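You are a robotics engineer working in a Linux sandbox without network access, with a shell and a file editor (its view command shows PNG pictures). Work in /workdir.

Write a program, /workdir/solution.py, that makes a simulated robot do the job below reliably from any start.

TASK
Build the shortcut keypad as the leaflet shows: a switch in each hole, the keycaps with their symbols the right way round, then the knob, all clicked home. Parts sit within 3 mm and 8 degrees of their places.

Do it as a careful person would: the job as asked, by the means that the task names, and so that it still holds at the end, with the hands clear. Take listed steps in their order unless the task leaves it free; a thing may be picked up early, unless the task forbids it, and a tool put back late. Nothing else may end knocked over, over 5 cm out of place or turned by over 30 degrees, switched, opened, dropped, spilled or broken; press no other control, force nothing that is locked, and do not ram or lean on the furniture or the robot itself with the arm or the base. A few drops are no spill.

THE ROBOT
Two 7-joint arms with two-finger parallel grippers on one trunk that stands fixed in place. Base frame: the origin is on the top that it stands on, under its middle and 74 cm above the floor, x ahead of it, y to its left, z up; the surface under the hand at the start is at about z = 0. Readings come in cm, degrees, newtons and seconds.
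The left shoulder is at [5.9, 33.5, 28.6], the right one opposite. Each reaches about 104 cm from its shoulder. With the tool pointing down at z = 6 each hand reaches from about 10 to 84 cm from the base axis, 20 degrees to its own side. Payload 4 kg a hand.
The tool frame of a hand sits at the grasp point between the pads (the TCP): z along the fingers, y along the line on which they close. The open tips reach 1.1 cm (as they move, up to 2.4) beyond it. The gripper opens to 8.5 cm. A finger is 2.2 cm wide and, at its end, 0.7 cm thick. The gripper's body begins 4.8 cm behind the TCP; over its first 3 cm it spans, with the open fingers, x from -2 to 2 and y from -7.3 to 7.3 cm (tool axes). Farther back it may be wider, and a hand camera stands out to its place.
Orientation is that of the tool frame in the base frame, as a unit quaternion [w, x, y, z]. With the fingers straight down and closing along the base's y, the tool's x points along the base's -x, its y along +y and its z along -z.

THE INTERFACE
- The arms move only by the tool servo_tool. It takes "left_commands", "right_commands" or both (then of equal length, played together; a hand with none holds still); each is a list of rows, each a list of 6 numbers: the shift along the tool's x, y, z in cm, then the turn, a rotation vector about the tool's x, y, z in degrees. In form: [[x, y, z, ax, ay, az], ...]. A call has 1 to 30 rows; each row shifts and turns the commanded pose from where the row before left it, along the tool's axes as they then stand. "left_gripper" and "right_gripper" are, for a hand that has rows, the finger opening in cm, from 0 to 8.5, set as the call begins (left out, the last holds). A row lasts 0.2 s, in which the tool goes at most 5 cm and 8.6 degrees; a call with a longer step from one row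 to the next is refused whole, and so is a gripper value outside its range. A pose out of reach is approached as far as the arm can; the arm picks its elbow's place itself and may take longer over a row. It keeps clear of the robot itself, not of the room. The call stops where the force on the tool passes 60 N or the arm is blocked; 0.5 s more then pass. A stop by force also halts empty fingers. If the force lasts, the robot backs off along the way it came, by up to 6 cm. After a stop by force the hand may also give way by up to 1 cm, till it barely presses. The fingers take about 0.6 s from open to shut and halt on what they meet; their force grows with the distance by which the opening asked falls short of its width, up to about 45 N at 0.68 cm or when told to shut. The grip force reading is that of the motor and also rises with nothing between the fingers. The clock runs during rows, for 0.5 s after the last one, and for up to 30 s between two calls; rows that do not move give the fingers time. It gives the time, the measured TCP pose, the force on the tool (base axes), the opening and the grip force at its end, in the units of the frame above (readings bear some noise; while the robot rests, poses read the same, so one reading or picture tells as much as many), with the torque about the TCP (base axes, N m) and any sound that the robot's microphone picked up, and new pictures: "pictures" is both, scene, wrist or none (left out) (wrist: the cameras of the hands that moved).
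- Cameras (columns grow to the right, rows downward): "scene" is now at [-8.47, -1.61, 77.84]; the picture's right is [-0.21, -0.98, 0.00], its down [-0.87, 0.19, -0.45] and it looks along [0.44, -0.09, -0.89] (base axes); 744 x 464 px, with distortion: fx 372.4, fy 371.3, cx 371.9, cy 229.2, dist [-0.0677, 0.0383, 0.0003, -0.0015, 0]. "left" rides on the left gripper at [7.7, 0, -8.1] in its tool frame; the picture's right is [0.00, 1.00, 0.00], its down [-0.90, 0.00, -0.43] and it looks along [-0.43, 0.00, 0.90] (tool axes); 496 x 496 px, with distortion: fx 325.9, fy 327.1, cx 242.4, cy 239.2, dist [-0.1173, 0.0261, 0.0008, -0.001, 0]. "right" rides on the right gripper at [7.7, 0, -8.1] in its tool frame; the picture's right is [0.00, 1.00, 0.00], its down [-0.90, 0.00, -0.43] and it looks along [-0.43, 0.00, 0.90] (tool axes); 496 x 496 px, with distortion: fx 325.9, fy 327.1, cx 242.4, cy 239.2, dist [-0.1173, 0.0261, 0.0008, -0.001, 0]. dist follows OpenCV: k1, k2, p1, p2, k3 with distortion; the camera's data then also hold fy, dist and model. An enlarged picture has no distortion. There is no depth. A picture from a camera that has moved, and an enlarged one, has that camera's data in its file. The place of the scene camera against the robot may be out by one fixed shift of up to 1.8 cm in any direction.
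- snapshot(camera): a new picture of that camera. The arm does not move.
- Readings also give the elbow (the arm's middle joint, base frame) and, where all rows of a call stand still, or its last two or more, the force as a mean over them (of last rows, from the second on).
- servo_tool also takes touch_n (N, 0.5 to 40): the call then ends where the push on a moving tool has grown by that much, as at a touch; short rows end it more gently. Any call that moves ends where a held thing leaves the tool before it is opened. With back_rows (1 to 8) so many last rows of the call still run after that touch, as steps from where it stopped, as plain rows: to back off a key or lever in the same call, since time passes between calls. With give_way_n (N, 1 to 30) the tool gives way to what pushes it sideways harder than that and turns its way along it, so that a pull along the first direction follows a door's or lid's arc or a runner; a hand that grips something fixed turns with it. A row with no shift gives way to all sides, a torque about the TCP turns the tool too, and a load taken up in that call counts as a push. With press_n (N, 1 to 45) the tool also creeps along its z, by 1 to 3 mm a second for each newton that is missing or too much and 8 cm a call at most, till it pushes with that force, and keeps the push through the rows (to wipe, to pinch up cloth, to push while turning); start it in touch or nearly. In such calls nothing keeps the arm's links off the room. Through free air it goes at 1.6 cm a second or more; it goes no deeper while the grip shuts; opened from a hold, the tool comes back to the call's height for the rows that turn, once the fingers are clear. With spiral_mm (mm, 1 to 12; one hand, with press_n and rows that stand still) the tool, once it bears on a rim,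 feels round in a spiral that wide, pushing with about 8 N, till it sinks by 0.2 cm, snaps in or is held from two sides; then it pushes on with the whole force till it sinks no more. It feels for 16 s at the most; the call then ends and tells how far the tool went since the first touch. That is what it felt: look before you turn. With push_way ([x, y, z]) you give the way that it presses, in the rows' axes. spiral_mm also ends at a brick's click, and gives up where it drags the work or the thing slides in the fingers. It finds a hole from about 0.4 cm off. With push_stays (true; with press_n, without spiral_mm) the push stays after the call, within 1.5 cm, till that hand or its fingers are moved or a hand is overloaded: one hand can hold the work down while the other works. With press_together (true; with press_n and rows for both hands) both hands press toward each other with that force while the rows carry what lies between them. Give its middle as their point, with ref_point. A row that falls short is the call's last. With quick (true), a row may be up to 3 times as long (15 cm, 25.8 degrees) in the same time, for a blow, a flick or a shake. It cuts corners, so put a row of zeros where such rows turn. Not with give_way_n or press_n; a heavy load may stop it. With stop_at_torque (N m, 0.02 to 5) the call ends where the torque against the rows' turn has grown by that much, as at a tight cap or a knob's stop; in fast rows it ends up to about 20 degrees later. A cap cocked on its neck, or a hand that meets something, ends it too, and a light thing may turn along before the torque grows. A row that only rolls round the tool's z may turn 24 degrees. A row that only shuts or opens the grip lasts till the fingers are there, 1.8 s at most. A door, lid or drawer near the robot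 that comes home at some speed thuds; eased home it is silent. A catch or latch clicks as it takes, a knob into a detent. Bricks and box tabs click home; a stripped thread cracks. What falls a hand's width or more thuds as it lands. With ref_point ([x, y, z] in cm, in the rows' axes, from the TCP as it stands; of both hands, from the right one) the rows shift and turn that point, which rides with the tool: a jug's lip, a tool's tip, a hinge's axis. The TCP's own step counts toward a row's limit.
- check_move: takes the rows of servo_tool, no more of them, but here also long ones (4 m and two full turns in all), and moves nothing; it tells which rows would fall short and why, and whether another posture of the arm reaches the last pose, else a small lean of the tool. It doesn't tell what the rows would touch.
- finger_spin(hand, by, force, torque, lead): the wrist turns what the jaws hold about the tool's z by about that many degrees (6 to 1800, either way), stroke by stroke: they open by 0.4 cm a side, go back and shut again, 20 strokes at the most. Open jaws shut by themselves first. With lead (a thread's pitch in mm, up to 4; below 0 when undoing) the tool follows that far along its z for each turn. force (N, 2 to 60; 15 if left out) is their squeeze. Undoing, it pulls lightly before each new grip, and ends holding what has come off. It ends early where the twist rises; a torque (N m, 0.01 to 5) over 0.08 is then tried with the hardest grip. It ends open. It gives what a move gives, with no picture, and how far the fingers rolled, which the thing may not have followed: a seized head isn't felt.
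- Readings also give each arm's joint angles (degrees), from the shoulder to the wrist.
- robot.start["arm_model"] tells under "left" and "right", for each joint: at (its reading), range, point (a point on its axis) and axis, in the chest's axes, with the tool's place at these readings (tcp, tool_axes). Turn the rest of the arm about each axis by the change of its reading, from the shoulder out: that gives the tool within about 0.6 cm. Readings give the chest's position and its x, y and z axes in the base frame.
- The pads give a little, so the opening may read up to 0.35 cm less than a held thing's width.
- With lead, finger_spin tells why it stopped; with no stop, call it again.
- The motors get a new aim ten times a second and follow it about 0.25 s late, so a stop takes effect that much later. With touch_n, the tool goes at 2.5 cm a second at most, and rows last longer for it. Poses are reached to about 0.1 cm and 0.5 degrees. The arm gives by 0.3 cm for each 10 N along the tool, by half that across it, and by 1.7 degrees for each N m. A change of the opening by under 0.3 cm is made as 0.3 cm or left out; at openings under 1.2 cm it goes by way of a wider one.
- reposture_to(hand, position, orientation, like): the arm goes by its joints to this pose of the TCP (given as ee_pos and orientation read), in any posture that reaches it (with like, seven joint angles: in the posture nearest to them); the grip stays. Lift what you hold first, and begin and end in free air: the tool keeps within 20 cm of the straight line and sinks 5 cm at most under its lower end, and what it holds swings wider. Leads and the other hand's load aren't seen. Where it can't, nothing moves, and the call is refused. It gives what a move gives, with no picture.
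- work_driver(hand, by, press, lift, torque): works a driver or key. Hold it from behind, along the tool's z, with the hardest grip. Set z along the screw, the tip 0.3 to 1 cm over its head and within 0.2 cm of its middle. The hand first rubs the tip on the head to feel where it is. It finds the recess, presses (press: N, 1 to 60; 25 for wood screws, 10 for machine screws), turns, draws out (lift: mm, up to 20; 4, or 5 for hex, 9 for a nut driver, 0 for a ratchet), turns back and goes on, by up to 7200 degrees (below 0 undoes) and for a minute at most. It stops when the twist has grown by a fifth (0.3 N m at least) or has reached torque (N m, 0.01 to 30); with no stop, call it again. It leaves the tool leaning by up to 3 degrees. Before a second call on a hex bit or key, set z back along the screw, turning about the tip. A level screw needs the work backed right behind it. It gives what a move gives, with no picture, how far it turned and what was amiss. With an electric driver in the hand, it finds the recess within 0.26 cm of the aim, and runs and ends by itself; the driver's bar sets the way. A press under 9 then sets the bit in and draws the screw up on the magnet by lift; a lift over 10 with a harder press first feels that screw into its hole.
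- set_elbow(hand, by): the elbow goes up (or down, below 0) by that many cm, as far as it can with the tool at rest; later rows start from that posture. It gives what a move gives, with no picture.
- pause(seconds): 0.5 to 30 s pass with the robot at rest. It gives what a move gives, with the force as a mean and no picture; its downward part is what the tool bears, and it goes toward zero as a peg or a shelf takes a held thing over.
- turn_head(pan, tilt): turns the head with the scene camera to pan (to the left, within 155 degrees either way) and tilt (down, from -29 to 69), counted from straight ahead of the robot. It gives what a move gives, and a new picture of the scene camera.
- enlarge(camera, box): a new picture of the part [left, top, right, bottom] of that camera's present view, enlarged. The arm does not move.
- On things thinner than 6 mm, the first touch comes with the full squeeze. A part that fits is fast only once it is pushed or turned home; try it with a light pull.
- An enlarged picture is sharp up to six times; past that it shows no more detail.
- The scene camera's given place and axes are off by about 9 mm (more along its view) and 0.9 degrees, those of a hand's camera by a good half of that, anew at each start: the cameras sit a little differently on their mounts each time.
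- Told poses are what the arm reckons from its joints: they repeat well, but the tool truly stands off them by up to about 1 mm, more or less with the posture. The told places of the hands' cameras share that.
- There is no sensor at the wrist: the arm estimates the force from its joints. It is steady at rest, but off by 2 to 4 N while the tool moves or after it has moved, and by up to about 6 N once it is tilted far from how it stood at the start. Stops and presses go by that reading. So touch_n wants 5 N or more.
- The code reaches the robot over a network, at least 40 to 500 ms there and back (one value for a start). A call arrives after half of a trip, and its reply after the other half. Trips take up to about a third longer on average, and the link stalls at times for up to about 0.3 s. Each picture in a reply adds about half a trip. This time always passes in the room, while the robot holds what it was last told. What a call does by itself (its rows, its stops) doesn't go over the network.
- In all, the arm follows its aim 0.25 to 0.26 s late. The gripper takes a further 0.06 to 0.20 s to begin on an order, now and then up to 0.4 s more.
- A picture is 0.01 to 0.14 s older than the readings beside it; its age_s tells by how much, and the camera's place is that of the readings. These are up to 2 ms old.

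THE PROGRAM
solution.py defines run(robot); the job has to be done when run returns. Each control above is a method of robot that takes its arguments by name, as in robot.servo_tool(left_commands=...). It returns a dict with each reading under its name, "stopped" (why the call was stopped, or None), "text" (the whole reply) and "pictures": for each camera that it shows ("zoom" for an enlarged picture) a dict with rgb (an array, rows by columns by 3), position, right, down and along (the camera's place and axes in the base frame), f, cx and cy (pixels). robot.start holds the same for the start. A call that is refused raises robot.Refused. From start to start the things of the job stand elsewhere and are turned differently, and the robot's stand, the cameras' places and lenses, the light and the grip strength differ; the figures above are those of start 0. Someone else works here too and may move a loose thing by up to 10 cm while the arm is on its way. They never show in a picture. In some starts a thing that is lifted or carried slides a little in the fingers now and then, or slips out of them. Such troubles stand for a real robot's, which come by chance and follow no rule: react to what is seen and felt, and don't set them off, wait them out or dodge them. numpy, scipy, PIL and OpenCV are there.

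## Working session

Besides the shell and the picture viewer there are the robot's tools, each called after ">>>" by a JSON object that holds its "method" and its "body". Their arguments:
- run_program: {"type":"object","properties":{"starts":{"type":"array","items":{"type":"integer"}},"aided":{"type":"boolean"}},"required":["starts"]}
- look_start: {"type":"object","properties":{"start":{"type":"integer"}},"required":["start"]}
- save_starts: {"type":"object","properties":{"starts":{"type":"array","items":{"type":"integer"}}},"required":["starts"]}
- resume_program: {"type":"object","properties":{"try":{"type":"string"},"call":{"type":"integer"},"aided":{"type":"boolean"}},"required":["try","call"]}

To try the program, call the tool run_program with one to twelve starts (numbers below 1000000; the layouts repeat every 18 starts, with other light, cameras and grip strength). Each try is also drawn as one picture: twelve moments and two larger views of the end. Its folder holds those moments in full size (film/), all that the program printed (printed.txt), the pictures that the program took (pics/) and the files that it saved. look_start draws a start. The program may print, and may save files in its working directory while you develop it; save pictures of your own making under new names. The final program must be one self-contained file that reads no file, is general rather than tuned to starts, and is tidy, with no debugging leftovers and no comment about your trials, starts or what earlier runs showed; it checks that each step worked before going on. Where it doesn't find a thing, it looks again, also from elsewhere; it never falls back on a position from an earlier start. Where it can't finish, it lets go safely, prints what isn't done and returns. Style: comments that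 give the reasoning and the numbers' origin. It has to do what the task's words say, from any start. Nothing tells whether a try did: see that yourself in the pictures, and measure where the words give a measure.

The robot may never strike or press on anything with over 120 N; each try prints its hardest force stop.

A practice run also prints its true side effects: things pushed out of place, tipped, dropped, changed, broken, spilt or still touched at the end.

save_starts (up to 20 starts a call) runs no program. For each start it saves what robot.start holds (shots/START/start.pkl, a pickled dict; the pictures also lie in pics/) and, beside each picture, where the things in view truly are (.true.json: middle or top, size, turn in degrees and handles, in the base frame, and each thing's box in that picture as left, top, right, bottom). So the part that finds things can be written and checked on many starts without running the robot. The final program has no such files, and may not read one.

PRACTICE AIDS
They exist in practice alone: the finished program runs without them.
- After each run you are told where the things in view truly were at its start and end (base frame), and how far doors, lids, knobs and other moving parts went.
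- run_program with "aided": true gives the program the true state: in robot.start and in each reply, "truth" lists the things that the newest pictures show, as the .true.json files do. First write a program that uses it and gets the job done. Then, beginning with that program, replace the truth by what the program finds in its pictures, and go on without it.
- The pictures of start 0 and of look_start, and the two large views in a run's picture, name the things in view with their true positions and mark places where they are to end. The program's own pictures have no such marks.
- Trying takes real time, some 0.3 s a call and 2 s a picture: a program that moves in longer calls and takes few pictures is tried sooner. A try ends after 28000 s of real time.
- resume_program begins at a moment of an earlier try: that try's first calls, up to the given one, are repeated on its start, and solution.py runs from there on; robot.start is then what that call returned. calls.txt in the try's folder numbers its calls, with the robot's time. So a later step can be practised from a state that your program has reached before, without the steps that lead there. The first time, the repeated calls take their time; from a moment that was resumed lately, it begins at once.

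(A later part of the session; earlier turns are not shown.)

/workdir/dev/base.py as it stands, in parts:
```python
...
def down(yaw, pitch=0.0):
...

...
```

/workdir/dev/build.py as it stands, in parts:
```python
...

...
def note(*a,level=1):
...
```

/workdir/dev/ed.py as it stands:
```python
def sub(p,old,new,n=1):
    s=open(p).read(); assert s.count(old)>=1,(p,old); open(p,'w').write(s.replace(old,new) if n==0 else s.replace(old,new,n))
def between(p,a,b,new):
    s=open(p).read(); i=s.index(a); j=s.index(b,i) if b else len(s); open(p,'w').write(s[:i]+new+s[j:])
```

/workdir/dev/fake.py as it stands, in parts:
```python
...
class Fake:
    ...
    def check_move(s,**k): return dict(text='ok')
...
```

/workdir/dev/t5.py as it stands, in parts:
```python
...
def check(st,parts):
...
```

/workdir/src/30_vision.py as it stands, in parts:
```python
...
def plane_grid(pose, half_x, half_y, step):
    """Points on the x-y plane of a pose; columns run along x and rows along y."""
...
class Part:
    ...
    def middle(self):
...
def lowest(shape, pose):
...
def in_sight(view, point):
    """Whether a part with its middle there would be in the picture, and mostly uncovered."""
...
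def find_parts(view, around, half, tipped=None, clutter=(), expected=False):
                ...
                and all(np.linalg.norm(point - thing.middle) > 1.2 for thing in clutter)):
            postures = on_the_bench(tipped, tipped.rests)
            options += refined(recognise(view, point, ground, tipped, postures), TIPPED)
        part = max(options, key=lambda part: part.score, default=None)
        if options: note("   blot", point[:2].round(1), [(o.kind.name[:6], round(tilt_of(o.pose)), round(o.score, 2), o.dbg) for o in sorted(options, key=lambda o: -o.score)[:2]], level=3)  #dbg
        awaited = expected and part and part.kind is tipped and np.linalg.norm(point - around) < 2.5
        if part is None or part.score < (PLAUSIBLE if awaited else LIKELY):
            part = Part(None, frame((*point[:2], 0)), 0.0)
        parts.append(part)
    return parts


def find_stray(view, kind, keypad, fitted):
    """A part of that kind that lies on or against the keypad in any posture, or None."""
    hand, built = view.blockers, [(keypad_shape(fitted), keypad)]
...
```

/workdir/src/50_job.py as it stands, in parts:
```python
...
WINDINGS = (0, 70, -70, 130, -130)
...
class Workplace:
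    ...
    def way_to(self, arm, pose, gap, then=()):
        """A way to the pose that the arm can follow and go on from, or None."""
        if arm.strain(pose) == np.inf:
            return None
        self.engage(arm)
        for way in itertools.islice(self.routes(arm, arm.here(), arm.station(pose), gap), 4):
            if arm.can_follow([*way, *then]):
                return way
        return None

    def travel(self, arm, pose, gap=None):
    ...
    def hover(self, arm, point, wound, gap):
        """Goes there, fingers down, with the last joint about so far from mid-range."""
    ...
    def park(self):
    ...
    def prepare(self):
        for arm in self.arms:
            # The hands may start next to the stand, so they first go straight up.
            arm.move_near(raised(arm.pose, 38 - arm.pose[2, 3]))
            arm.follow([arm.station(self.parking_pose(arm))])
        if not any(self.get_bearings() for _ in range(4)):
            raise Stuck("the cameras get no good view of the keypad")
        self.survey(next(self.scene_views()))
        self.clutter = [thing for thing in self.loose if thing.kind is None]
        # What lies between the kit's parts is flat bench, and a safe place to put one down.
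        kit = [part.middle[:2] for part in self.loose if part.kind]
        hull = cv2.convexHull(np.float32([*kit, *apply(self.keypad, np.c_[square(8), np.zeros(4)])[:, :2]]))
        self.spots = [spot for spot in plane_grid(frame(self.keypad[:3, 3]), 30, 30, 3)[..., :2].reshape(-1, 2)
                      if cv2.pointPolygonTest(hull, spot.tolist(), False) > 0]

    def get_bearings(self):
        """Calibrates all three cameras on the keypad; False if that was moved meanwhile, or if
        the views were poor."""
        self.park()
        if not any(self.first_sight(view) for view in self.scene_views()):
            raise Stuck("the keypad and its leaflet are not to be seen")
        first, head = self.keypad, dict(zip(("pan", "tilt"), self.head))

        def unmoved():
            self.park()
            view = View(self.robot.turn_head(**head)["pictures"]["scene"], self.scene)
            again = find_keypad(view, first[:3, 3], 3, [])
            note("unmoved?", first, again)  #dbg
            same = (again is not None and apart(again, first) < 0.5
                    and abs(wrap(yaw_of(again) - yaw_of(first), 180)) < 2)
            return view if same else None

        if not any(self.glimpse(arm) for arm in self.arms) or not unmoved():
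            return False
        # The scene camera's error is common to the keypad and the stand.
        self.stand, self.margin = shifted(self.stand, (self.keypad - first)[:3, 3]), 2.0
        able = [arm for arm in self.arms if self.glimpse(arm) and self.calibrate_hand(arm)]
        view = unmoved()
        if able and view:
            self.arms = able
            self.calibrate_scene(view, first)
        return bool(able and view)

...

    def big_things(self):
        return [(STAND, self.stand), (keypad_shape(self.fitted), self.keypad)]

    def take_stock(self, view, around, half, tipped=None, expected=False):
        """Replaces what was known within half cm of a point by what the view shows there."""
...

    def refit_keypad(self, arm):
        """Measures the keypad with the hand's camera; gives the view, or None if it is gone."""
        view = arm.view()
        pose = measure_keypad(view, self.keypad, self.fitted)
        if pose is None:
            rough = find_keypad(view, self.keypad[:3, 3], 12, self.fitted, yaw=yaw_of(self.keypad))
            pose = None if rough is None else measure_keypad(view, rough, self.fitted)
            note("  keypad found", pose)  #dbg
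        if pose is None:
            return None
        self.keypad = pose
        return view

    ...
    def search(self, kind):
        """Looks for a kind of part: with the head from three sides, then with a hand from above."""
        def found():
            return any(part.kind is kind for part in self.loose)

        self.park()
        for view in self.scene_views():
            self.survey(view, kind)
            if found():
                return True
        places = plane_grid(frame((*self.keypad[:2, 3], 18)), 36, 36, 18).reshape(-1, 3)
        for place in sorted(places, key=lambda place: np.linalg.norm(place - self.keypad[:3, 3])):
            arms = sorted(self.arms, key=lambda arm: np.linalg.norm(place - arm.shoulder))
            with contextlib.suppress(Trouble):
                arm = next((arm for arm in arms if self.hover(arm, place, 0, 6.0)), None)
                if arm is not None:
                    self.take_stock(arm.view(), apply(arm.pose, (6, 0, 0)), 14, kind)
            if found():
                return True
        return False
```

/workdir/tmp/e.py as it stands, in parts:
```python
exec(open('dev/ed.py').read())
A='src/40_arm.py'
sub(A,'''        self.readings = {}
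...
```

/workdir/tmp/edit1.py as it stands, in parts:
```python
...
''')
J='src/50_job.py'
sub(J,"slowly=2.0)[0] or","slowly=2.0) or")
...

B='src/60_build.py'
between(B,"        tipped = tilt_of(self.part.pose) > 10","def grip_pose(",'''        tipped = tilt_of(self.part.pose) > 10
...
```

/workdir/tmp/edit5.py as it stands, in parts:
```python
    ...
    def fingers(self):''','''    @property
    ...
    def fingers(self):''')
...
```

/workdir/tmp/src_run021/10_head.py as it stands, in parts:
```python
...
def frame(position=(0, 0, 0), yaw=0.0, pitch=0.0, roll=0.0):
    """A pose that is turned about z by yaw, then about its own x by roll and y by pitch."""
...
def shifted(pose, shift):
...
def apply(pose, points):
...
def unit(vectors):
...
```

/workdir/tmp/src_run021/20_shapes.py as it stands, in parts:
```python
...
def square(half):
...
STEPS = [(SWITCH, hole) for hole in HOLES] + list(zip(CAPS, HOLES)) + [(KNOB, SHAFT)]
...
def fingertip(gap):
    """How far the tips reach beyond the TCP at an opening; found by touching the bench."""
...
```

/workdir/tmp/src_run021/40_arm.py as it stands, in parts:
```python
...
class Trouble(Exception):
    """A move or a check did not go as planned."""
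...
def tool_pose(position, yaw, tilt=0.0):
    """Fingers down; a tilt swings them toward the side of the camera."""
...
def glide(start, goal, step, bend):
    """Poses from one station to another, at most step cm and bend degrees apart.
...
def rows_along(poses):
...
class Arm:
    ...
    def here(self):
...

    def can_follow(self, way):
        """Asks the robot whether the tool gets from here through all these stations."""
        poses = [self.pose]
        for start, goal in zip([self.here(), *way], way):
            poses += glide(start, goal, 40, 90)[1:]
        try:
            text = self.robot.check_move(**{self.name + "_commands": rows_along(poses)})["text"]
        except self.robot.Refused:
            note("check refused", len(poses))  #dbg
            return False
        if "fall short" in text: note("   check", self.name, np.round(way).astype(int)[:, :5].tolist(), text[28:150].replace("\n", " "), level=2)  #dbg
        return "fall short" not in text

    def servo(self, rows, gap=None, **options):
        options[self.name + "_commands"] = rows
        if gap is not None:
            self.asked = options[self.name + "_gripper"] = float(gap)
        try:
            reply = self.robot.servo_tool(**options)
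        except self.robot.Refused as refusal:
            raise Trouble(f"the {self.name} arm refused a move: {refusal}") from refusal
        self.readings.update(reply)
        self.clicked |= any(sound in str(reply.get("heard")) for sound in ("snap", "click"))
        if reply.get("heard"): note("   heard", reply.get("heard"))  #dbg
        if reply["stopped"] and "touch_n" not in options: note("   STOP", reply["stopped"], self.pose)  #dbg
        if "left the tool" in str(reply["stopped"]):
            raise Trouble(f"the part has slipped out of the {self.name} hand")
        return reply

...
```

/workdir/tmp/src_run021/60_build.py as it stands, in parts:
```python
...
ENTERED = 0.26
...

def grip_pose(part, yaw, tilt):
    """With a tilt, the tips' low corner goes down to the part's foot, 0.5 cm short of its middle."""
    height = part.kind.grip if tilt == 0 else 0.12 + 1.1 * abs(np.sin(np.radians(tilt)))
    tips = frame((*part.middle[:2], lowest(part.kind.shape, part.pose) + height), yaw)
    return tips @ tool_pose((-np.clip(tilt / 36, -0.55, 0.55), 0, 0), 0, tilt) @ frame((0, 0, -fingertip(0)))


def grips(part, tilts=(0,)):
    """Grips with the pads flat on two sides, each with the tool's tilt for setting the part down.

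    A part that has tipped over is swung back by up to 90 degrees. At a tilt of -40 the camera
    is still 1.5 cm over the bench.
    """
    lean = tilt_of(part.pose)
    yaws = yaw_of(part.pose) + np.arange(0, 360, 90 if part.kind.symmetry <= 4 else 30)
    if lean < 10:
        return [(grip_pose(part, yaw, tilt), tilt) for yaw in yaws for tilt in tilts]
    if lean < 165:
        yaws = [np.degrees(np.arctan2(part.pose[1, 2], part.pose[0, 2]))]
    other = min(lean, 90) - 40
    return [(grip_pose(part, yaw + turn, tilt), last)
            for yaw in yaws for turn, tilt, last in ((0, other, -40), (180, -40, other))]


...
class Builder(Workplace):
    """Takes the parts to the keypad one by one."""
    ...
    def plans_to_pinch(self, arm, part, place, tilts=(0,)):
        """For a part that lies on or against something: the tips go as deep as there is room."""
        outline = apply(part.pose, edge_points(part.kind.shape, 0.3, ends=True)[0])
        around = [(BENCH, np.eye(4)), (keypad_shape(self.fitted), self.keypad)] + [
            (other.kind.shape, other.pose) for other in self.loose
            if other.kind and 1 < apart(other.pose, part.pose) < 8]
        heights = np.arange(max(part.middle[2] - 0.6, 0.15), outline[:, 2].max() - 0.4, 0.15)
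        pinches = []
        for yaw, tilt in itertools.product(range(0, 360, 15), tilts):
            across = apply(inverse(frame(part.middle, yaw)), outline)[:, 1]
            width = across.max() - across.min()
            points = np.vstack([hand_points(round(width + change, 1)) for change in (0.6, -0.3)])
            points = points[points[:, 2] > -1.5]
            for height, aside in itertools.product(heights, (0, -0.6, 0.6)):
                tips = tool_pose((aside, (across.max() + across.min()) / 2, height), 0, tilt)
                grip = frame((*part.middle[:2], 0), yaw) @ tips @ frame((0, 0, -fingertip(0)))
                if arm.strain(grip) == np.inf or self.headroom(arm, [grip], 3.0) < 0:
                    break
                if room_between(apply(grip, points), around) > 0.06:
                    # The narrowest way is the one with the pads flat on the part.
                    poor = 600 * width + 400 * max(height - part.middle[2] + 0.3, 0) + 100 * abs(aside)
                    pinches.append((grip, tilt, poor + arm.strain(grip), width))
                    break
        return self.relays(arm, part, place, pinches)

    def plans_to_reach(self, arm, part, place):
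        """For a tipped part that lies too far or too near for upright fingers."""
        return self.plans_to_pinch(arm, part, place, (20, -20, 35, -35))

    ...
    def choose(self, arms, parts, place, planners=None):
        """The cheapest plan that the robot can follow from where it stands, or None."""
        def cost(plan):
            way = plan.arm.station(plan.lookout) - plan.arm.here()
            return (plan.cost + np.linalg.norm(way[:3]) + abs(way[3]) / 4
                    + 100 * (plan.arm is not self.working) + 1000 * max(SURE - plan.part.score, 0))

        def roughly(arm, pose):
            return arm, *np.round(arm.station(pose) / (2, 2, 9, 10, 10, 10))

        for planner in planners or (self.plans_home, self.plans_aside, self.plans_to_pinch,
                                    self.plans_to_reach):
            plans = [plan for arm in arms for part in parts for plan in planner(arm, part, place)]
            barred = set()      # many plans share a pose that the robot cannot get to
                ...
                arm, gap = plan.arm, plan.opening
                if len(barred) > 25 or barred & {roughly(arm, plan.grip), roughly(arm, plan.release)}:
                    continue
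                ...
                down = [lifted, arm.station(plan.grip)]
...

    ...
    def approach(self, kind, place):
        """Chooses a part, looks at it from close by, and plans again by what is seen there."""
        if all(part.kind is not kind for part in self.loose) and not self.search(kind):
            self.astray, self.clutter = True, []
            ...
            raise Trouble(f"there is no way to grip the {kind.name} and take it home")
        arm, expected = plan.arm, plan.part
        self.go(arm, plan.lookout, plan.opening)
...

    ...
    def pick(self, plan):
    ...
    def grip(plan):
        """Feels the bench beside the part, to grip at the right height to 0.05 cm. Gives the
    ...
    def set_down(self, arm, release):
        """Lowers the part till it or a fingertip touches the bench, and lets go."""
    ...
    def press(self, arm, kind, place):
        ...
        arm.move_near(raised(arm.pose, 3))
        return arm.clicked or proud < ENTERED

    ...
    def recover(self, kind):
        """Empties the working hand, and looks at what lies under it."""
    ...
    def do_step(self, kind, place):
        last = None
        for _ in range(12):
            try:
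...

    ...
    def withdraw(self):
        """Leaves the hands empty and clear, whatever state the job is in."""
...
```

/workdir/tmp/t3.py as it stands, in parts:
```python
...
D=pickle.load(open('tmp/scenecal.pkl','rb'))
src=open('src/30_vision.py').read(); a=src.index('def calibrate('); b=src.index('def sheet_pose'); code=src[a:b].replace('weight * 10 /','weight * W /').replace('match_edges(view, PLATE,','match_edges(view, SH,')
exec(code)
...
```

```bash
cd /workdir && python - <<'E'
import re,ast,collections
R=collections.OrderedDict()
for l in open('tmp/chk.txt'):
    m=re.search(r'(\d+)~ +check (\w+) (\[\[.*\]\]) row ([\d, ]+) \(row \d+: (.*)',l)
    if not m: continue
    w=ast.literal_eval(m[3]); t=m[5]
    if w[-1][1]>-22 or int(m[1])>1100 and int(m[1])<1125 or int(m[1])>1227: continue
    if 1000<int(m[1])<1125: continue
    k=(m[2],w[-1][3],w[-1][4]); R.setdefault(k,set()).add(('body' if 'body' in t else 'arm' if 'other arm' in t else t[:25])+('/another' if 'another p' in t else '/none'))
for k,v in sorted(R.items()): print(k,v)
E
grep -c "check right" tmp/chk.txt; grep "check right" tmp/chk.txt | cut -c1-260 | head -3
```

```text
('left', 8, 140) {'arm/none', 'body/none'}
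('left', 8, 147) {'arm/none', 'body/none'}
('left', 8, 156) {'arm/none', 'body/none'}
('left', 8, 168) {'arm/none', 'body/none'}
('left', 8, 180) {'arm/none', 'body/none'}
('left', 8, 192) {'arm/none', 'body/none'}
('left', 8, 204) {'body/none'}
('left', 8, 213) {'body/none'}
('left', 8, 220) {'body/another'}
('left', 8, 228) {'body/another'}
('left', 98, 168) {'arm/none', 'body/none'}
('left', 98, 180) {'arm/none', 'body/none'}
('left', 98, 192) {'arm/none', 'body/none'}
('left', 98, 204) {'body/none'}
('left', 98, 213) {'body/none'}
('left', 98, 220) {'body/another'}
('left', 98, 228) {'body/another'}
('left', 188, 140) {'body/another'}
('left', 188, 147) {'body/another'}
('left', 188, 156) {'body/another'}
('left', 188, 168) {'body/none'}
('left', 188, 180) {'arm/none', 'body/none'}
('left', 188, 192) {'arm/none', 'body/none'}
('left', 188, 204) {'arm/none', 'body/none'}
('left', 188, 213) {'arm/none', 'body/none'}
('left', 188, 220) {'body/none'}
8
  965~    check right [[17, -28, 7, 188, 140], [13, -29, 7, 188, 140], [13, -29, 3, 188, 140], [13, -29, 7, 188, 140], [28, -2, 7, 248, 140], [28, -2, 3, 248, 140]]  row 3, 4, 5 (row 3: the arm would meet the robot's body; short by 0.5 cm and 0.0 degrees; anot
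  965~    check right [[19, 0, 7, 184, 180], [17, -28, 7, 188, 140], [13, -29, 7, 188, 140], [13, -29, 3, 188, 140], [13, -29, 7, 188, 140], [28, -2, 7, 248, 140], [28, -2, 3, 248, 140]]  row 4, 5, 6 (row 4: the arm would meet the robot's body; short by 0.5 cm
  966~    check right [[19, 0, 7, 180, 180], [19, 0, 7, 188, 180], [17, -28, 7, 188, 140], [13, -29, 7, 188, 140], [13, -29, 3, 188, 140], [13, -29, 7, 188, 140], [28, -2, 7, 248, 140], [28, -2, 3, 248, 140]]  row 5, 6, 7 (row 5: the arm would meet the robot's
```

```bash
cd /workdir && grep -E "check left .*188, 147\]\] " tmp/chk.txt | awk '$1+0<1005 || ($1+0>1125 && $1+0<1228)' | cut -c1-330 | head -14; awk '/=== step 10 /{p=1} /=== step 11 /{p=0} p' runs/021_start26/log.txt | grep -E "travel|elbow" | cut -c1-160 | head -20
```

```text
  942~    check left [[16, -28, 8, 188, 147], [13, -29, 7, 188, 147], [13, -29, 3, 188, 147]] row 4, 5 (row 4: the arm would meet the robot's body; short by 0.6 cm and 0.0 degrees; another posture of the arm reaches 
  943~    check left [[19, 0, 8, 184, 180], [16, -28, 8, 188, 147], [13, -29, 7, 188, 147], [13, -29, 3, 188, 147]] row 4, 5 (row 4: the arm would meet the robot's body; short by 0.6 cm and 0.0 degrees; another posture of the arm reaches 
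  943~    check left [[19, 0, 8, 180, 180], [19, 0, 8, 188, 180], [16, -28, 8, 188, 147], [13, -29, 7, 188, 147], [13, -29, 3, 188, 147]] row 5, 6 (row 5: the arm would meet the robot's body; short by 0.4 cm and 0.0 degrees; another posture of the arm reaches 
  944~    check left [[32, 0, 8, 184, 180], [16, -28, 8, 188, 147], [13, -29, 7, 188, 147], [13, -29, 3, 188, 147]] row 4, 5 (row 4: the arm would meet the robot's body; short by 0.6 cm and 0.0 degrees; another posture of the arm reaches 
 1172~    check left [[16, -28, 8, 188, 147], [13, -29, 7, 188, 147], [13, -29, 3, 188, 147]] row 2, 3 (row 2: the arm would meet the robot's body; short by 0.6 cm and 0.0 degrees; another posture of the arm reaches 
 1173~    check left [[19, 0, 8, 191, 180], [16, -28, 8, 188, 147], [13, -29, 7, 188, 147], [13, -29, 3, 188, 147]] row 3, 4 (row 3: the arm would meet the robot's body; short by 0.6 cm and 0.0 degrees; another posture of the arm reaches 
 1173~    check left [[19, 0, 8, 195, 180], [19, 0, 8, 188, 180], [16, -28, 8, 188, 147], [13, -29, 7, 188, 147], [13, -29, 3, 188, 147]] row 4, 5 (row 4: the arm would meet the robot's body; short by 0.6 cm and 0.0 degrees; another posture of the arm reaches 
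 1174~    check left [[32, 0, 8, 191, 180], [16, -28, 8, 188, 147], [13, -29, 7, 188, 147], [13, -29, 3, 188, 147]] row 3, 4 (row 3: the arm would meet the robot's body; short by 0.6 cm and 0.0 degrees; another posture of the arm reaches 
  879~   travel right (45.00 -43.00 38.00 | 180.0 180.0 0.0) 1 [54.7, 24.3, -20.9, 128.5, 17.1, 29.8, -21.3]
 1115~   travel left (14.77 -27.94 8.29 | -165.0 160.0 0.0) 1 [24.9, 15.4, 54.1, 80.3, -12.3, 90.6, 27.9]
 1738~   travel left (16.55 -27.38 7.58 | -165.0 145.0 0.0) 1 [82.7, 51.3, 24.2, 63.2, -39.8, 75.7, -68.7]
 2078~   travel left (13.22 -28.29 7.07 | -165.0 145.0 0.0) 1 [70.3, 59.2, 15.2, 65.2, -49.6, 74.6, -54.8]
 2089~   travel left (28.14 -1.64 7.07 | -112.4 145.0 0.0) 1 [73.7, 58.9, 15.1, 66.7, -50.4, 72.1, -56.0]
 2100~   travel left (27.65 -2.88 9.00 | -112.3 180.0 0.0) 1 [48.2, 34.5, 21.8, 127.0, -77.2, 48.2, -29.6]
 2102     elbow 4.2 1.3 [-0.01 -0.05  0.01 -0.   -0.35 -0.1 ]
 2105~   travel left (27.52 -2.92 8.42 | 152.5 180.0 0.0) 1 [83.2, 35.0, 35.8, 110.3, -29.5, 44.0, -98.2]
 2111~   travel left (27.57 -2.95 6.82 | 153.0 180.0 0.0) 1 [65.0, 32.4, 8.4, 109.6, -6.9, 38.7, -24.7]
 2119~   travel left (16.88 -1.43 6.82 | -112.4 -180.0 0.0) 1 [64.4, 34.0, 7.8, 110.6, -7.3, 35.8, -25.0]
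```

```bash
cd /workdir && python - <<'E'
exec(open('dev/ed.py').read())
p='src/40_arm.py'
between(p,"    def can_follow(self, way):","    def servo(",'''    def check(self, way):
        """What the robot says to going from here through all these stations."""
        poses = [self.pose]
        for start, goal in zip([self.here(), *way], way):
            poses += glide(start, goal, 40, 90)[1:]
        try:
            text = self.robot.check_move(**{self.name + "_commands": rows_along(poses)})["text"]
        except self.robot.Refused:
            note("check refused", len(poses))  #dbg
            return "The way is so long that rows would fall short."
        if "fall short" in text: note("   check", self.name, np.round(way).astype(int)[:, :5].tolist(), text[28:170].replace("\\n", " "), level=2)  #dbg
        return text

''')
p='src/50_job.py'
sub(p,'''            if arm.can_follow([*way, *then]):
                return way
        return None
''','''            verdict = arm.check([*way, *then])
            if "fall short" not in verdict:
                return way
            if "no clear posture" in verdict:
                break
        return None
''')
sub(p,'''    def refit_keypad(self, arm):''','''    def look_closer(self, part):
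        """Measures a part with a hand's camera, from as near as a hand gets."""
        inward = unit(self.keypad[:2, 3] - part.middle[:2])
        for back, arm, wound in itertools.product((4, 10, 16), self.arms, WINDINGS):
            if self.hover(arm, (*(part.middle[:2] + back * inward), 14), wound, 6.0):
                view = arm.view()
                if in_sight(view, part.middle):
                    self.take_stock(view, part.middle, 6, part.kind, expected=True)
                    return

    def refit_keypad(self, arm):''')
sub(p,'''        """Looks for a kind of part: with the head from three sides, then with a hand from above."""
        def found():
            return any(part.kind is kind for part in self.loose)

        self.park()''','''        """Looks for a kind of part: with the head from three sides, then with a hand from above."""
        self.park()''')
sub(p,"if found():","if self.known(kind):",0)
sub(p,'''    def big_things(self):''','''    def known(self, kind):
        return [part for part in self.loose if part.kind is kind]

    def big_things(self):''')
p='src/60_build.py'
sub(p,"len(barred) > 25","len(barred) > 100")
between(p,"        if all(part.kind is not kind for part in self.loose) and not self.search(kind):","        arm, expected = plan.arm, plan.part",'''        if not self.known(kind) and not self.search(kind):
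            self.astray, self.clutter = True, []
            raise Trouble(f"the {kind.name} is not to be found")
        plan = self.choose(self.arms, self.known(kind), place)
        if plan is None:
            # At the edge of reach, the scene camera's error of 1 cm can rule out every grip.
            self.look_closer(self.known(kind)[0])
            plan = self.choose(self.arms, self.known(kind), place)
        if plan is None:
            self.clutter += self.known(kind)
            self.loose = [part for part in self.loose if part.kind is not kind]
            raise Trouble(f"there is no way to grip the {kind.name} and take it home")
''')
sub(p,"for _ in range(12):","for _ in range(20):     # a part that has fallen on its head takes four goes")
E
grep -n "can_follow" src/*.py dev/*.py
cat > dev/inject_green.py <<'E'

# practice only: the green cap, with a wrong first estimate
def run(robot):
    np.set_printoptions(suppress=True,linewidth=200)
    b=Builder(robot)
    try:
        b.prepare(); kind,place=STEPS[10]
        for p in b.known(kind): p.pose=shifted(p.pose,(-0.9,-0.3,0))
        note('=== step 10 green')
        for _ in range(4):
            try:
                plan=b.approach(kind,place); b.pick(plan); b.set_down(plan.arm,plan.release); break
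            except Trouble as t: note('TROUBLE',repr(t)); b.recover(kind)
        b.withdraw()
    except BaseException: note('CRASH',_tb.format_exc())
    note('END cpu',_time.process_time())
E
python dev/build.py green
```

```text
(no output)
```

>>> {"method": "run_program", "body": {"starts": [8,19], "aided": true}}

```text
start 8: the program ran to its end; ended at 671 s after 1351 calls; force stops 0; side effects: none; picture: runs/022_start8/film.png
truly, at the start (base frame, cm): shortcut keypad middle [18.4, -5.8, 1.5], turned 73.0 degrees; key mechanism middle [13.9, 13.1, 0.8], turned 97.0 degrees; key mechanism middle [32.1, 7.1, 0.8], turned -85.0 degrees; key mechanism middle [23.5, 10.2, 0.8], turned -80.0 degrees; key mechanism middle [36.8, 21.5, 0.8], turned 104.0 degrees; key mechanism middle [21.9, 18.3, 0.8], turned 52.0 degrees; key mechanism middle [22.3, 23.0, 0.8], turned 108.0 degrees; key mechanism middle [40.7, 4.9, 0.8], turned 84.0 degrees; key mechanism middle [9.4, 6.6, 0.8], turned -95.0 degrees; key mechanism middle [32.6, 12.0, 0.8], turned -151.0 degrees; red keycap middle [28.3, -36.4, 0.6], turned -169.0 degrees; green keycap middle [11.9, -28.7, 0.6], turned -82.0 degrees; yellow keycap middle [37.0, -25.1, 0.6], turned -156.0 degrees; black keycap middle [31.4, -10.1, 0.6], turned -102.0 degrees; blue keycap middle [21.4, -22.4, 0.6], turned -133.0 degrees; white keycap middle [28.6, -42.3, 0.6], turned -73.0 degrees
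truly, at the end (base frame, cm): shortcut keypad middle [18.4, -5.8, 1.5], turned 73.0 degrees; key mechanism middle [13.9, 13.1, 0.8], turned 97.0 degrees; key mechanism middle [32.1, 7.1, 0.8], turned -85.0 degrees; key mechanism middle [23.5, 10.2, 0.8], turned -80.0 degrees; key mechanism middle [36.8, 21.5, 0.8], turned 104.0 degrees; key mechanism middle [21.9, 18.3, 0.8], turned 52.0 degrees; key mechanism middle [22.3, 23.0, 0.8], turned 108.0 degrees; key mechanism middle [40.7, 4.9, 0.8], turned 84.0 degrees; key mechanism middle [9.4, 6.6, 0.8], turned -95.0 degrees; key mechanism middle [32.6, 12.0, 0.8], turned -151.0 degrees; red keycap middle [28.3, -36.4, 0.6], turned -169.0 degrees; green keycap middle [24.2, -17.9, 0.6], turned -23.0 degrees; yellow keycap middle [37.0, -25.1, 0.6], turned -156.0 degrees; black keycap middle [31.4, -10.1, 0.6], turned -102.0 degrees; blue keycap middle [21.4, -22.4, 0.6], turned -133.0 degrees; white keycap middle [28.6, -42.3, 0.6], turned -73.0 degrees

start 19: the program ran to its end; ended at 222 s after 116 calls; force stops 0; side effects: none; picture: runs/022_start19/film.png
truly, at the start (base frame, cm): shortcut keypad middle [43.5, -5.2, 1.5], turned -3.0 degrees; key mechanism middle [43.6, 5.7, 0.8], turned 117.0 degrees; key mechanism middle [44.2, -23.0, 0.8], turned -117.0 degrees; key mechanism middle [38.3, -12.7, 0.8], turned -179.0 degrees; key mechanism middle [53.3, -12.6, 0.8], turned -47.0 degrees; key mechanism middle [17.1, -10.0, 0.8], turned 138.0 degrees; key mechanism middle [26.7, 0.4, 0.8], turned 43.0 degrees; key mechanism middle [15.5, 9.8, 0.8], turned -69.0 degrees; key mechanism middle [14.4, -15.2, 0.8], turned 44.0 degrees; key mechanism middle [38.3, 4.7, 0.8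], turned 43.0 degrees; red keycap middle [67.0, -15.2, 0.6], turned -22.0 degrees; green keycap middle [76.7, -6.7, 0.6], turned 82.0 degrees; yellow keycap middle [67.7, 1.9, 0.6], turned -67.0 degrees; black keycap middle [53.8, -7.8, 0.6], turned 65.0 degrees; blue keycap middle [54.6, -2.9, 0.6], turned 77.0 degrees; white keycap middle [72.9, 12.8, 0.6], turned -94.0 degrees
truly, at the end (base frame, cm): shortcut keypad middle [43.5, -5.2, 1.5], turned -3.0 degrees; key mechanism middle [43.6, 5.7, 0.8], turned 117.0 degrees; key mechanism middle [44.2, -23.0, 0.8], turned -117.0 degrees; key mechanism middle [38.3, -12.7, 0.8], turned -179.0 degrees; key mechanism middle [53.3, -12.6, 0.8], turned -47.0 degrees; key mechanism middle [17.1, -10.0, 0.8], turned 138.0 degrees; key mechanism middle [26.7, 0.4, 0.8], turned 43.0 degrees; key mechanism middle [15.5, 9.8, 0.8], turned -69.0 degrees; key mechanism middle [14.4, -15.2, 0.8], turned 44.0 degrees; key mechanism middle [38.3, 4.7, 0.8], turned 43.0 degrees; red keycap middle [67.0, -15.2, 0.6], turned -22.0 degrees; green keycap middle [43.6, -14.3, 0.6], turned -3.0 degrees; yellow keycap middle [67.7, 1.9, 0.6], turned -67.0 degrees; black keycap middle [53.8, -7.8, 0.6], turned 65.0 degrees; blue keycap middle [54.6, -2.9, 0.6], turned 77.0 degrees; white keycap middle [72.9, 12.8, 0.6], turned -94.0 degrees
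```

```bash
cd /workdir && grep -v "~" runs/022_start8/log.txt | awk '/=== step/{p=1} p' | cut -c1-190; grep -E "find_keypad|leaflet|calibrate scene" runs/022_start19/log.txt | head -4 | cut -c1-150;  grep -E "calibrate scene" runs/022_start19/log.txt | cut -c1-170
```

```text
  150  === step 10 green
  153    no plan by plans_home 1 1
  231    no plan by plans_aside 1131 29
  294    no plan by plans_to_pinch 917 23
  436  plan left green keycap (10.95 -28.98 0.00 | -82.4 -0.0 0.0) grip (11.90 -28.03 2.67 | -135.0 145.0 0.0) to (30.71 -1.52 2.67 | -107.1 145.0 0.0) pinch 2.52 1777 barred 58
  442    seen [('gre', [12.0, -28.7], 0.84)] [(0.72, 0.94, [0.86, 0.8, 0.77, 0.8])]
  446    no plan by plans_home 1 1
  529    no plan by plans_aside 1053 27
  597    no plan by plans_to_pinch 917 23
  631  plan left green keycap (11.95 -28.66 0.00 | -81.6 -0.0 -0.0) grip (13.25 -28.31 2.67 | -165.0 145.0 0.0) to (24.71 -16.52 2.67 | -107.1 145.0 0.0) pinch 1.99 1441 barred 10
  639     STOP stopped in row 3 (left hand): the held thing left the tool; the commanded pose is now the measured one (13.41 -28.29 2.69 | -164.8 144.8 0.4)
  639  TROUBLE Trouble('the part has slipped out of the left hand')
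  648    no plan by plans_home 1 1
  741    no plan by plans_aside 1209 31
  794    no plan by plans_to_pinch 917 23
  826  plan left green keycap (11.94 -28.66 0.00 | -82.0 -0.0 0.0) grip (13.24 -28.32 2.67 | -165.0 145.0 0.0) to (24.71 -16.52 2.67 | -107.1 145.0 0.0) pinch 2.01 1447 barred 10
  834    seen [('blu', [21.5, -22.4], 0.82), ('gre', [11.9, -28.7], 0.71)] [(0.39, 0.91, [0.81, 0.76, 0.72, 0.75])]
  837    no plan by plans_home 1 1
  902    no plan by plans_aside 1053 27
  964    no plan by plans_to_pinch 913 23
  999  plan left green keycap (11.92 -28.67 0.00 | -81.1 -0.0 -0.0) grip (13.21 -28.33 2.67 | -165.0 145.0 0.0) to (24.71 -16.52 2.67 | -107.1 145.0 0.0) pinch 1.98 1430 barred 10
 1009    gripped (13.28 -28.37 2.71 | -164.9 144.9 -0.1) 1.8 21.5 [0.1, 1.8, -1.2]
 1033  END cpu 82.732780679
   16  find_keypad [0.92, 0.89, 0.86, 0.85] (44.36 -5.15 6.00 | -2.3 -0.0 0.0)
   19  leaflet [51.6 18.3  1.1] [0.79, 0.79, 0.37, 0.42, 0.37, 0.29, 0.35, 0.31]
   34  find_keypad [0.97, 0.88, 0.55, 0.55] (42.91 -5.05 1.75 | -3.3 -0.2 0.1)
   41  find_keypad [0.91, 0.91, 0.89, 0.85] (44.36 -5.15 1.60 | -2.3 -0.0 0.0)
  135  calibrate scene 1 [-0.2   -1.539 -1.581  0.25   0.093 -1.325 -0.    -0.     0.005] rms px 0.3 [1.07 1.   0.93] 4.397 1.0 [212.]
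```

```bash
cd /workdir && python - <<'E'
exec(open('dev/ed.py').read())
p='src/60_build.py'
between(p,"def grip_pose(part, yaw, tilt):","def grips(",'''def tips_at(place, tilt):
    """The tool's pose with its fingertips at the place. Tilted tips reach 0.55 cm past it, so
    that their low corner gets a hold on the foot of what stands there."""
    past = np.clip(tilt / 36, -0.55, 0.55)
    return tool_pose(np.subtract(place, (past, 0, 0)), 0, tilt) @ frame((0, 0, -fingertip(0)))


def grip_pose(part, yaw, tilt):
    height = part.kind.grip if tilt == 0 else 0.12 + 1.1 * abs(np.sin(np.radians(tilt)))
    return frame((*part.middle[:2], lowest(part.kind.shape, part.pose)), yaw) @ tips_at((0, 0, height), tilt)


''')
sub(p,'''                tips = tool_pose((aside, (across.max() + across.min()) / 2, height), 0, tilt)
                grip = frame((*part.middle[:2], 0), yaw) @ tips @ frame((0, 0, -fingertip(0)))
''','''                tips = tips_at((aside, (across.max() + across.min()) / 2, height), tilt)
                grip = frame((*part.middle[:2], 0), yaw) @ tips
''')
sub(p,'"""For a tipped part that lies too far or too near for upright fingers."""','"""For a part that upright fingers cannot reach, nor tilted ones square to its sides."""')
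sub('dev/inject_green.py',"(-0.9,-0.3,0)","(-2.0,-1.0,0)")
E
python dev/build.py green
```

```text
(no output)
```

>>> {"method": "run_program", "body": {"starts": [8,26], "aided": true}}

```text
start 8: the program ran to its end; ended at 502 s after 958 calls; force stops 0; side effects: none; picture: runs/023_start8/film.png
truly, at the start (base frame, cm): shortcut keypad middle [18.4, -5.8, 1.5], turned 73.0 degrees; key mechanism middle [13.9, 13.1, 0.8], turned 97.0 degrees; key mechanism middle [32.1, 7.1, 0.8], turned -85.0 degrees; key mechanism middle [23.5, 10.2, 0.8], turned -80.0 degrees; key mechanism middle [36.8, 21.5, 0.8], turned 104.0 degrees; key mechanism middle [21.9, 18.3, 0.8], turned 52.0 degrees; key mechanism middle [22.3, 23.0, 0.8], turned 108.0 degrees; key mechanism middle [40.7, 4.9, 0.8], turned 84.0 degrees; key mechanism middle [9.4, 6.6, 0.8], turned -95.0 degrees; key mechanism middle [32.6, 12.0, 0.8], turned -151.0 degrees; red keycap middle [28.3, -36.4, 0.6], turned -169.0 degrees; green keycap middle [11.9, -28.7, 0.6], turned -82.0 degrees; yellow keycap middle [37.0, -25.1, 0.6], turned -156.0 degrees; black keycap middle [31.4, -10.1, 0.6], turned -102.0 degrees; blue keycap middle [21.4, -22.4, 0.6], turned -133.0 degrees; white keycap middle [28.6, -42.3, 0.6], turned -73.0 degrees
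truly, at the end (base frame, cm): shortcut keypad middle [18.4, -5.8, 1.5], turned 73.0 degrees; key mechanism middle [13.9, 13.1, 0.8], turned 97.0 degrees; key mechanism middle [32.1, 7.1, 0.8], turned -85.0 degrees; key mechanism middle [23.5, 10.2, 0.8], turned -80.0 degrees; key mechanism middle [36.8, 21.5, 0.8], turned 104.0 degrees; key mechanism middle [21.9, 18.3, 0.8], turned 52.0 degrees; key mechanism middle [22.3, 23.0, 0.8], turned 108.0 degrees; key mechanism middle [40.7, 4.9, 0.8], turned 84.0 degrees; key mechanism middle [9.4, 6.6, 0.8], turned -95.0 degrees; key mechanism middle [32.6, 12.0, 0.8], turned -151.0 degrees; red keycap middle [28.3, -36.4, 0.6], turned -169.0 degrees; green keycap middle [9.3, -3.0, 0.6], turned -14.0 degrees; yellow keycap middle [37.0, -25.1, 0.6], turned -156.0 degrees; black keycap middle [31.4, -10.1, 0.6], turned -102.0 degrees; blue keycap middle [21.4, -22.4, 0.6], turned -133.0 degrees; white keycap middle [28.6, -42.3, 0.6], turned -73.0 degrees

start 26: the program ran to its end; ended at 663 s after 1488 calls; force stops 0; side effects: none; picture: runs/023_start26/film.png
truly, at the start (base frame, cm): shortcut keypad middle [18.4, -5.8, 1.5], turned 73.0 degrees; key mechanism middle [13.9, 13.1, 0.8], turned 97.0 degrees; key mechanism middle [32.1, 7.1, 0.8], turned -85.0 degrees; key mechanism middle [23.5, 10.2, 0.8], turned -80.0 degrees; key mechanism middle [36.8, 21.5, 0.8], turned 104.0 degrees; key mechanism middle [21.9, 18.3, 0.8], turned 52.0 degrees; key mechanism middle [22.3, 23.0, 0.8], turned 108.0 degrees; key mechanism middle [40.7, 4.9, 0.8], turned 84.0 degrees; key mechanism middle [9.4, 6.6, 0.8], turned -95.0 degrees; key mechanism middle [32.6, 12.0, 0.8], turned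 -151.0 degrees; red keycap middle [28.3, -36.4, 0.6], turned -169.0 degrees; green keycap middle [11.9, -28.7, 0.6], turned -82.0 degrees; yellow keycap middle [37.0, -25.1, 0.6], turned -156.0 degrees; black keycap middle [31.4, -10.1, 0.6], turned -102.0 degrees; blue keycap middle [21.4, -22.4, 0.6], turned -133.0 degrees; white keycap middle [28.6, -42.3, 0.6], turned -73.0 degrees
truly, at the end (base frame, cm): shortcut keypad middle [18.4, -5.8, 1.5], turned 73.0 degrees; key mechanism middle [13.9, 13.1, 0.8], turned 97.0 degrees; key mechanism middle [32.1, 7.1, 0.8], turned -85.0 degrees; key mechanism middle [23.5, 10.2, 0.8], turned -80.0 degrees; key mechanism middle [36.8, 21.5, 0.8], turned 104.0 degrees; key mechanism middle [21.9, 18.3, 0.8], turned 52.0 degrees; key mechanism middle [22.3, 23.0, 0.8], turned 108.0 degrees; key mechanism middle [40.7, 4.9, 0.8], turned 84.0 degrees; key mechanism middle [9.4, 6.6, 0.8], turned -95.0 degrees; key mechanism middle [32.6, 12.0, 0.8], turned -151.0 degrees; red keycap middle [28.3, -36.4, 0.6], turned -169.0 degrees; green keycap middle [30.4, -3.6, 0.6], turned -10.0 degrees; yellow keycap middle [37.0, -25.1, 0.6], turned -156.0 degrees; black keycap middle [31.4, -10.1, 0.6], turned -102.0 degrees; blue keycap middle [21.4, -22.4, 0.6], turned -133.0 degrees; white keycap middle [28.6, -42.3, 0.6], turned -73.0 degrees
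```

```bash
cd /workdir && for s in 8 26; do grep -v "~" runs/023_start$s/log.txt | awk '/=== step/{p=1} p' | cut -c1-190; done
```

```text
  157  === step 10 green
  161    no plan by plans_home 1 1
  233    no plan by plans_aside 1131 29
  301    no plan by plans_to_pinch 917 23
  461    no plan by plans_to_reach 2630 66
  472    no plan by plans_home 1 1
  533    no plan by plans_aside 1209 31
  583    no plan by plans_to_pinch 917 23
  672  plan right green keycap (11.91 -28.67 0.00 | -81.9 -0.0 -0.0) grip (12.59 -28.27 2.67 | -150.0 145.0 0.0) to (9.56 -2.05 2.67 | -107.1 145.0 0.0) pinch 2.34 1702 barred 40
  676    seen [('gre', [11.9, -28.6], 0.79), ('gre', [11.9, -28.6], 0.71)] [(0.52, 0.99, [0.85, 0.8, 0.76, 0.8]), (0.32, 0.95, [0.85, 0.8, 0.76, 0.8])]
  676    no plan by plans_home 0 0
  687    no plan by plans_aside 312 4
  687    no plan by plans_to_pinch 0 0
  690  plan right green keycap (11.86 -28.64 0.00 | -81.5 -0.0 -0.0) grip (12.55 -28.25 2.67 | -150.0 145.0 0.0) to (9.56 -2.05 2.67 | -107.1 145.0 0.0) pinch 2.33 1699 barred 0
  697    gripped (12.63 -28.19 2.64 | -150.4 145.0 -0.0) 1.8 20.0 [2.7, 0.8, -1.3]
  720  END cpu 58.596943363
  157  === step 10 green
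  161    no plan by plans_home 1 1
  247    no plan by plans_aside 1131 29
  311    no plan by plans_to_pinch 917 23
  482    no plan by plans_to_reach 2630 66
  491    no plan by plans_home 1 1
  544     move missed by [ 0.2  -0.18  0.35 -0.11  0.34 -0.11] [0.2, 0.8, 0.5]
  554    no plan by plans_aside 1248 32
  618    no plan by plans_to_pinch 917 23
  738  plan left green keycap (11.83 -28.65 0.00 | -83.1 0.0 -0.0) grip (12.51 -28.25 2.67 | -150.0 145.0 0.0) to (30.68 -2.01 2.67 | -107.3 145.0 0.0) pinch 2.36 1680 barred 44
  744    seen [('gre', [11.9, -28.6], 0.81), ('gre', [11.9, -28.6], 0.75)] [(0.6, 0.96, [0.88, 0.81, 0.78, 0.81]), (0.43, 0.94, [0.88, 0.81, 0.77, 0.81])]
  748    no plan by plans_home 2 1
  836    no plan by plans_aside 2106 27
  928    no plan by plans_to_pinch 1834 26
 1046  plan left green keycap (11.93 -28.59 0.00 | -82.4 -0.0 -0.0) grip (12.62 -28.19 2.67 | -150.0 145.0 0.0) to (30.68 -2.01 2.67 | -107.3 145.0 0.0) pinch 2.35 1673 barred 40
 1056    gripped (12.69 -28.21 2.70 | -149.9 144.8 -0.2) 1.78 18.9 [-1.2, -2.3, -0.3]
 1078  END cpu 77.791162396
```

```bash
cd /workdir && python - <<'E'
exec(open('dev/ed.py').read())
p='src/30_vision.py'
sub(p,'''        parts.append(part)
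    return parts
''','''        parts.append(part)
    # A part and its shadow can make two blots.
    parts.sort(key=lambda part: -part.score)
    return [part for index, part in enumerate(parts)
            if all(np.linalg.norm(part.middle - other.middle) > 1 for other in parts[:index])]
''')
p='src/60_build.py'
sub(p,"return arm.clicked or proud < ENTERED","return arm.clicked or abs(proud) < ENTERED")
p='src/50_job.py'
between(p,"        # What lies between the kit's parts","    def get_bearings",'''        # What lies between the kit's parts is flat bench. Clear of the robot's foot, that is a
        # safe place to put one down.
        kit = [part.middle for part in self.loose if part.kind]
        kit += list(apply(self.keypad, np.c_[square(8), np.zeros(4)]))
        hull = cv2.convexHull(np.float32(kit)[:, :2].copy())
        grid = plane_grid(frame(self.keypad[:3, 3]), 30, 30, 3)[..., :2].reshape(-1, 2)
        self.spots = [spot for spot in grid
                      if spot[0] > 16 and cv2.pointPolygonTest(hull, spot.tolist(), False) > 0]

''')
E
python dev/build.py drop
```

```text
(no output)
```

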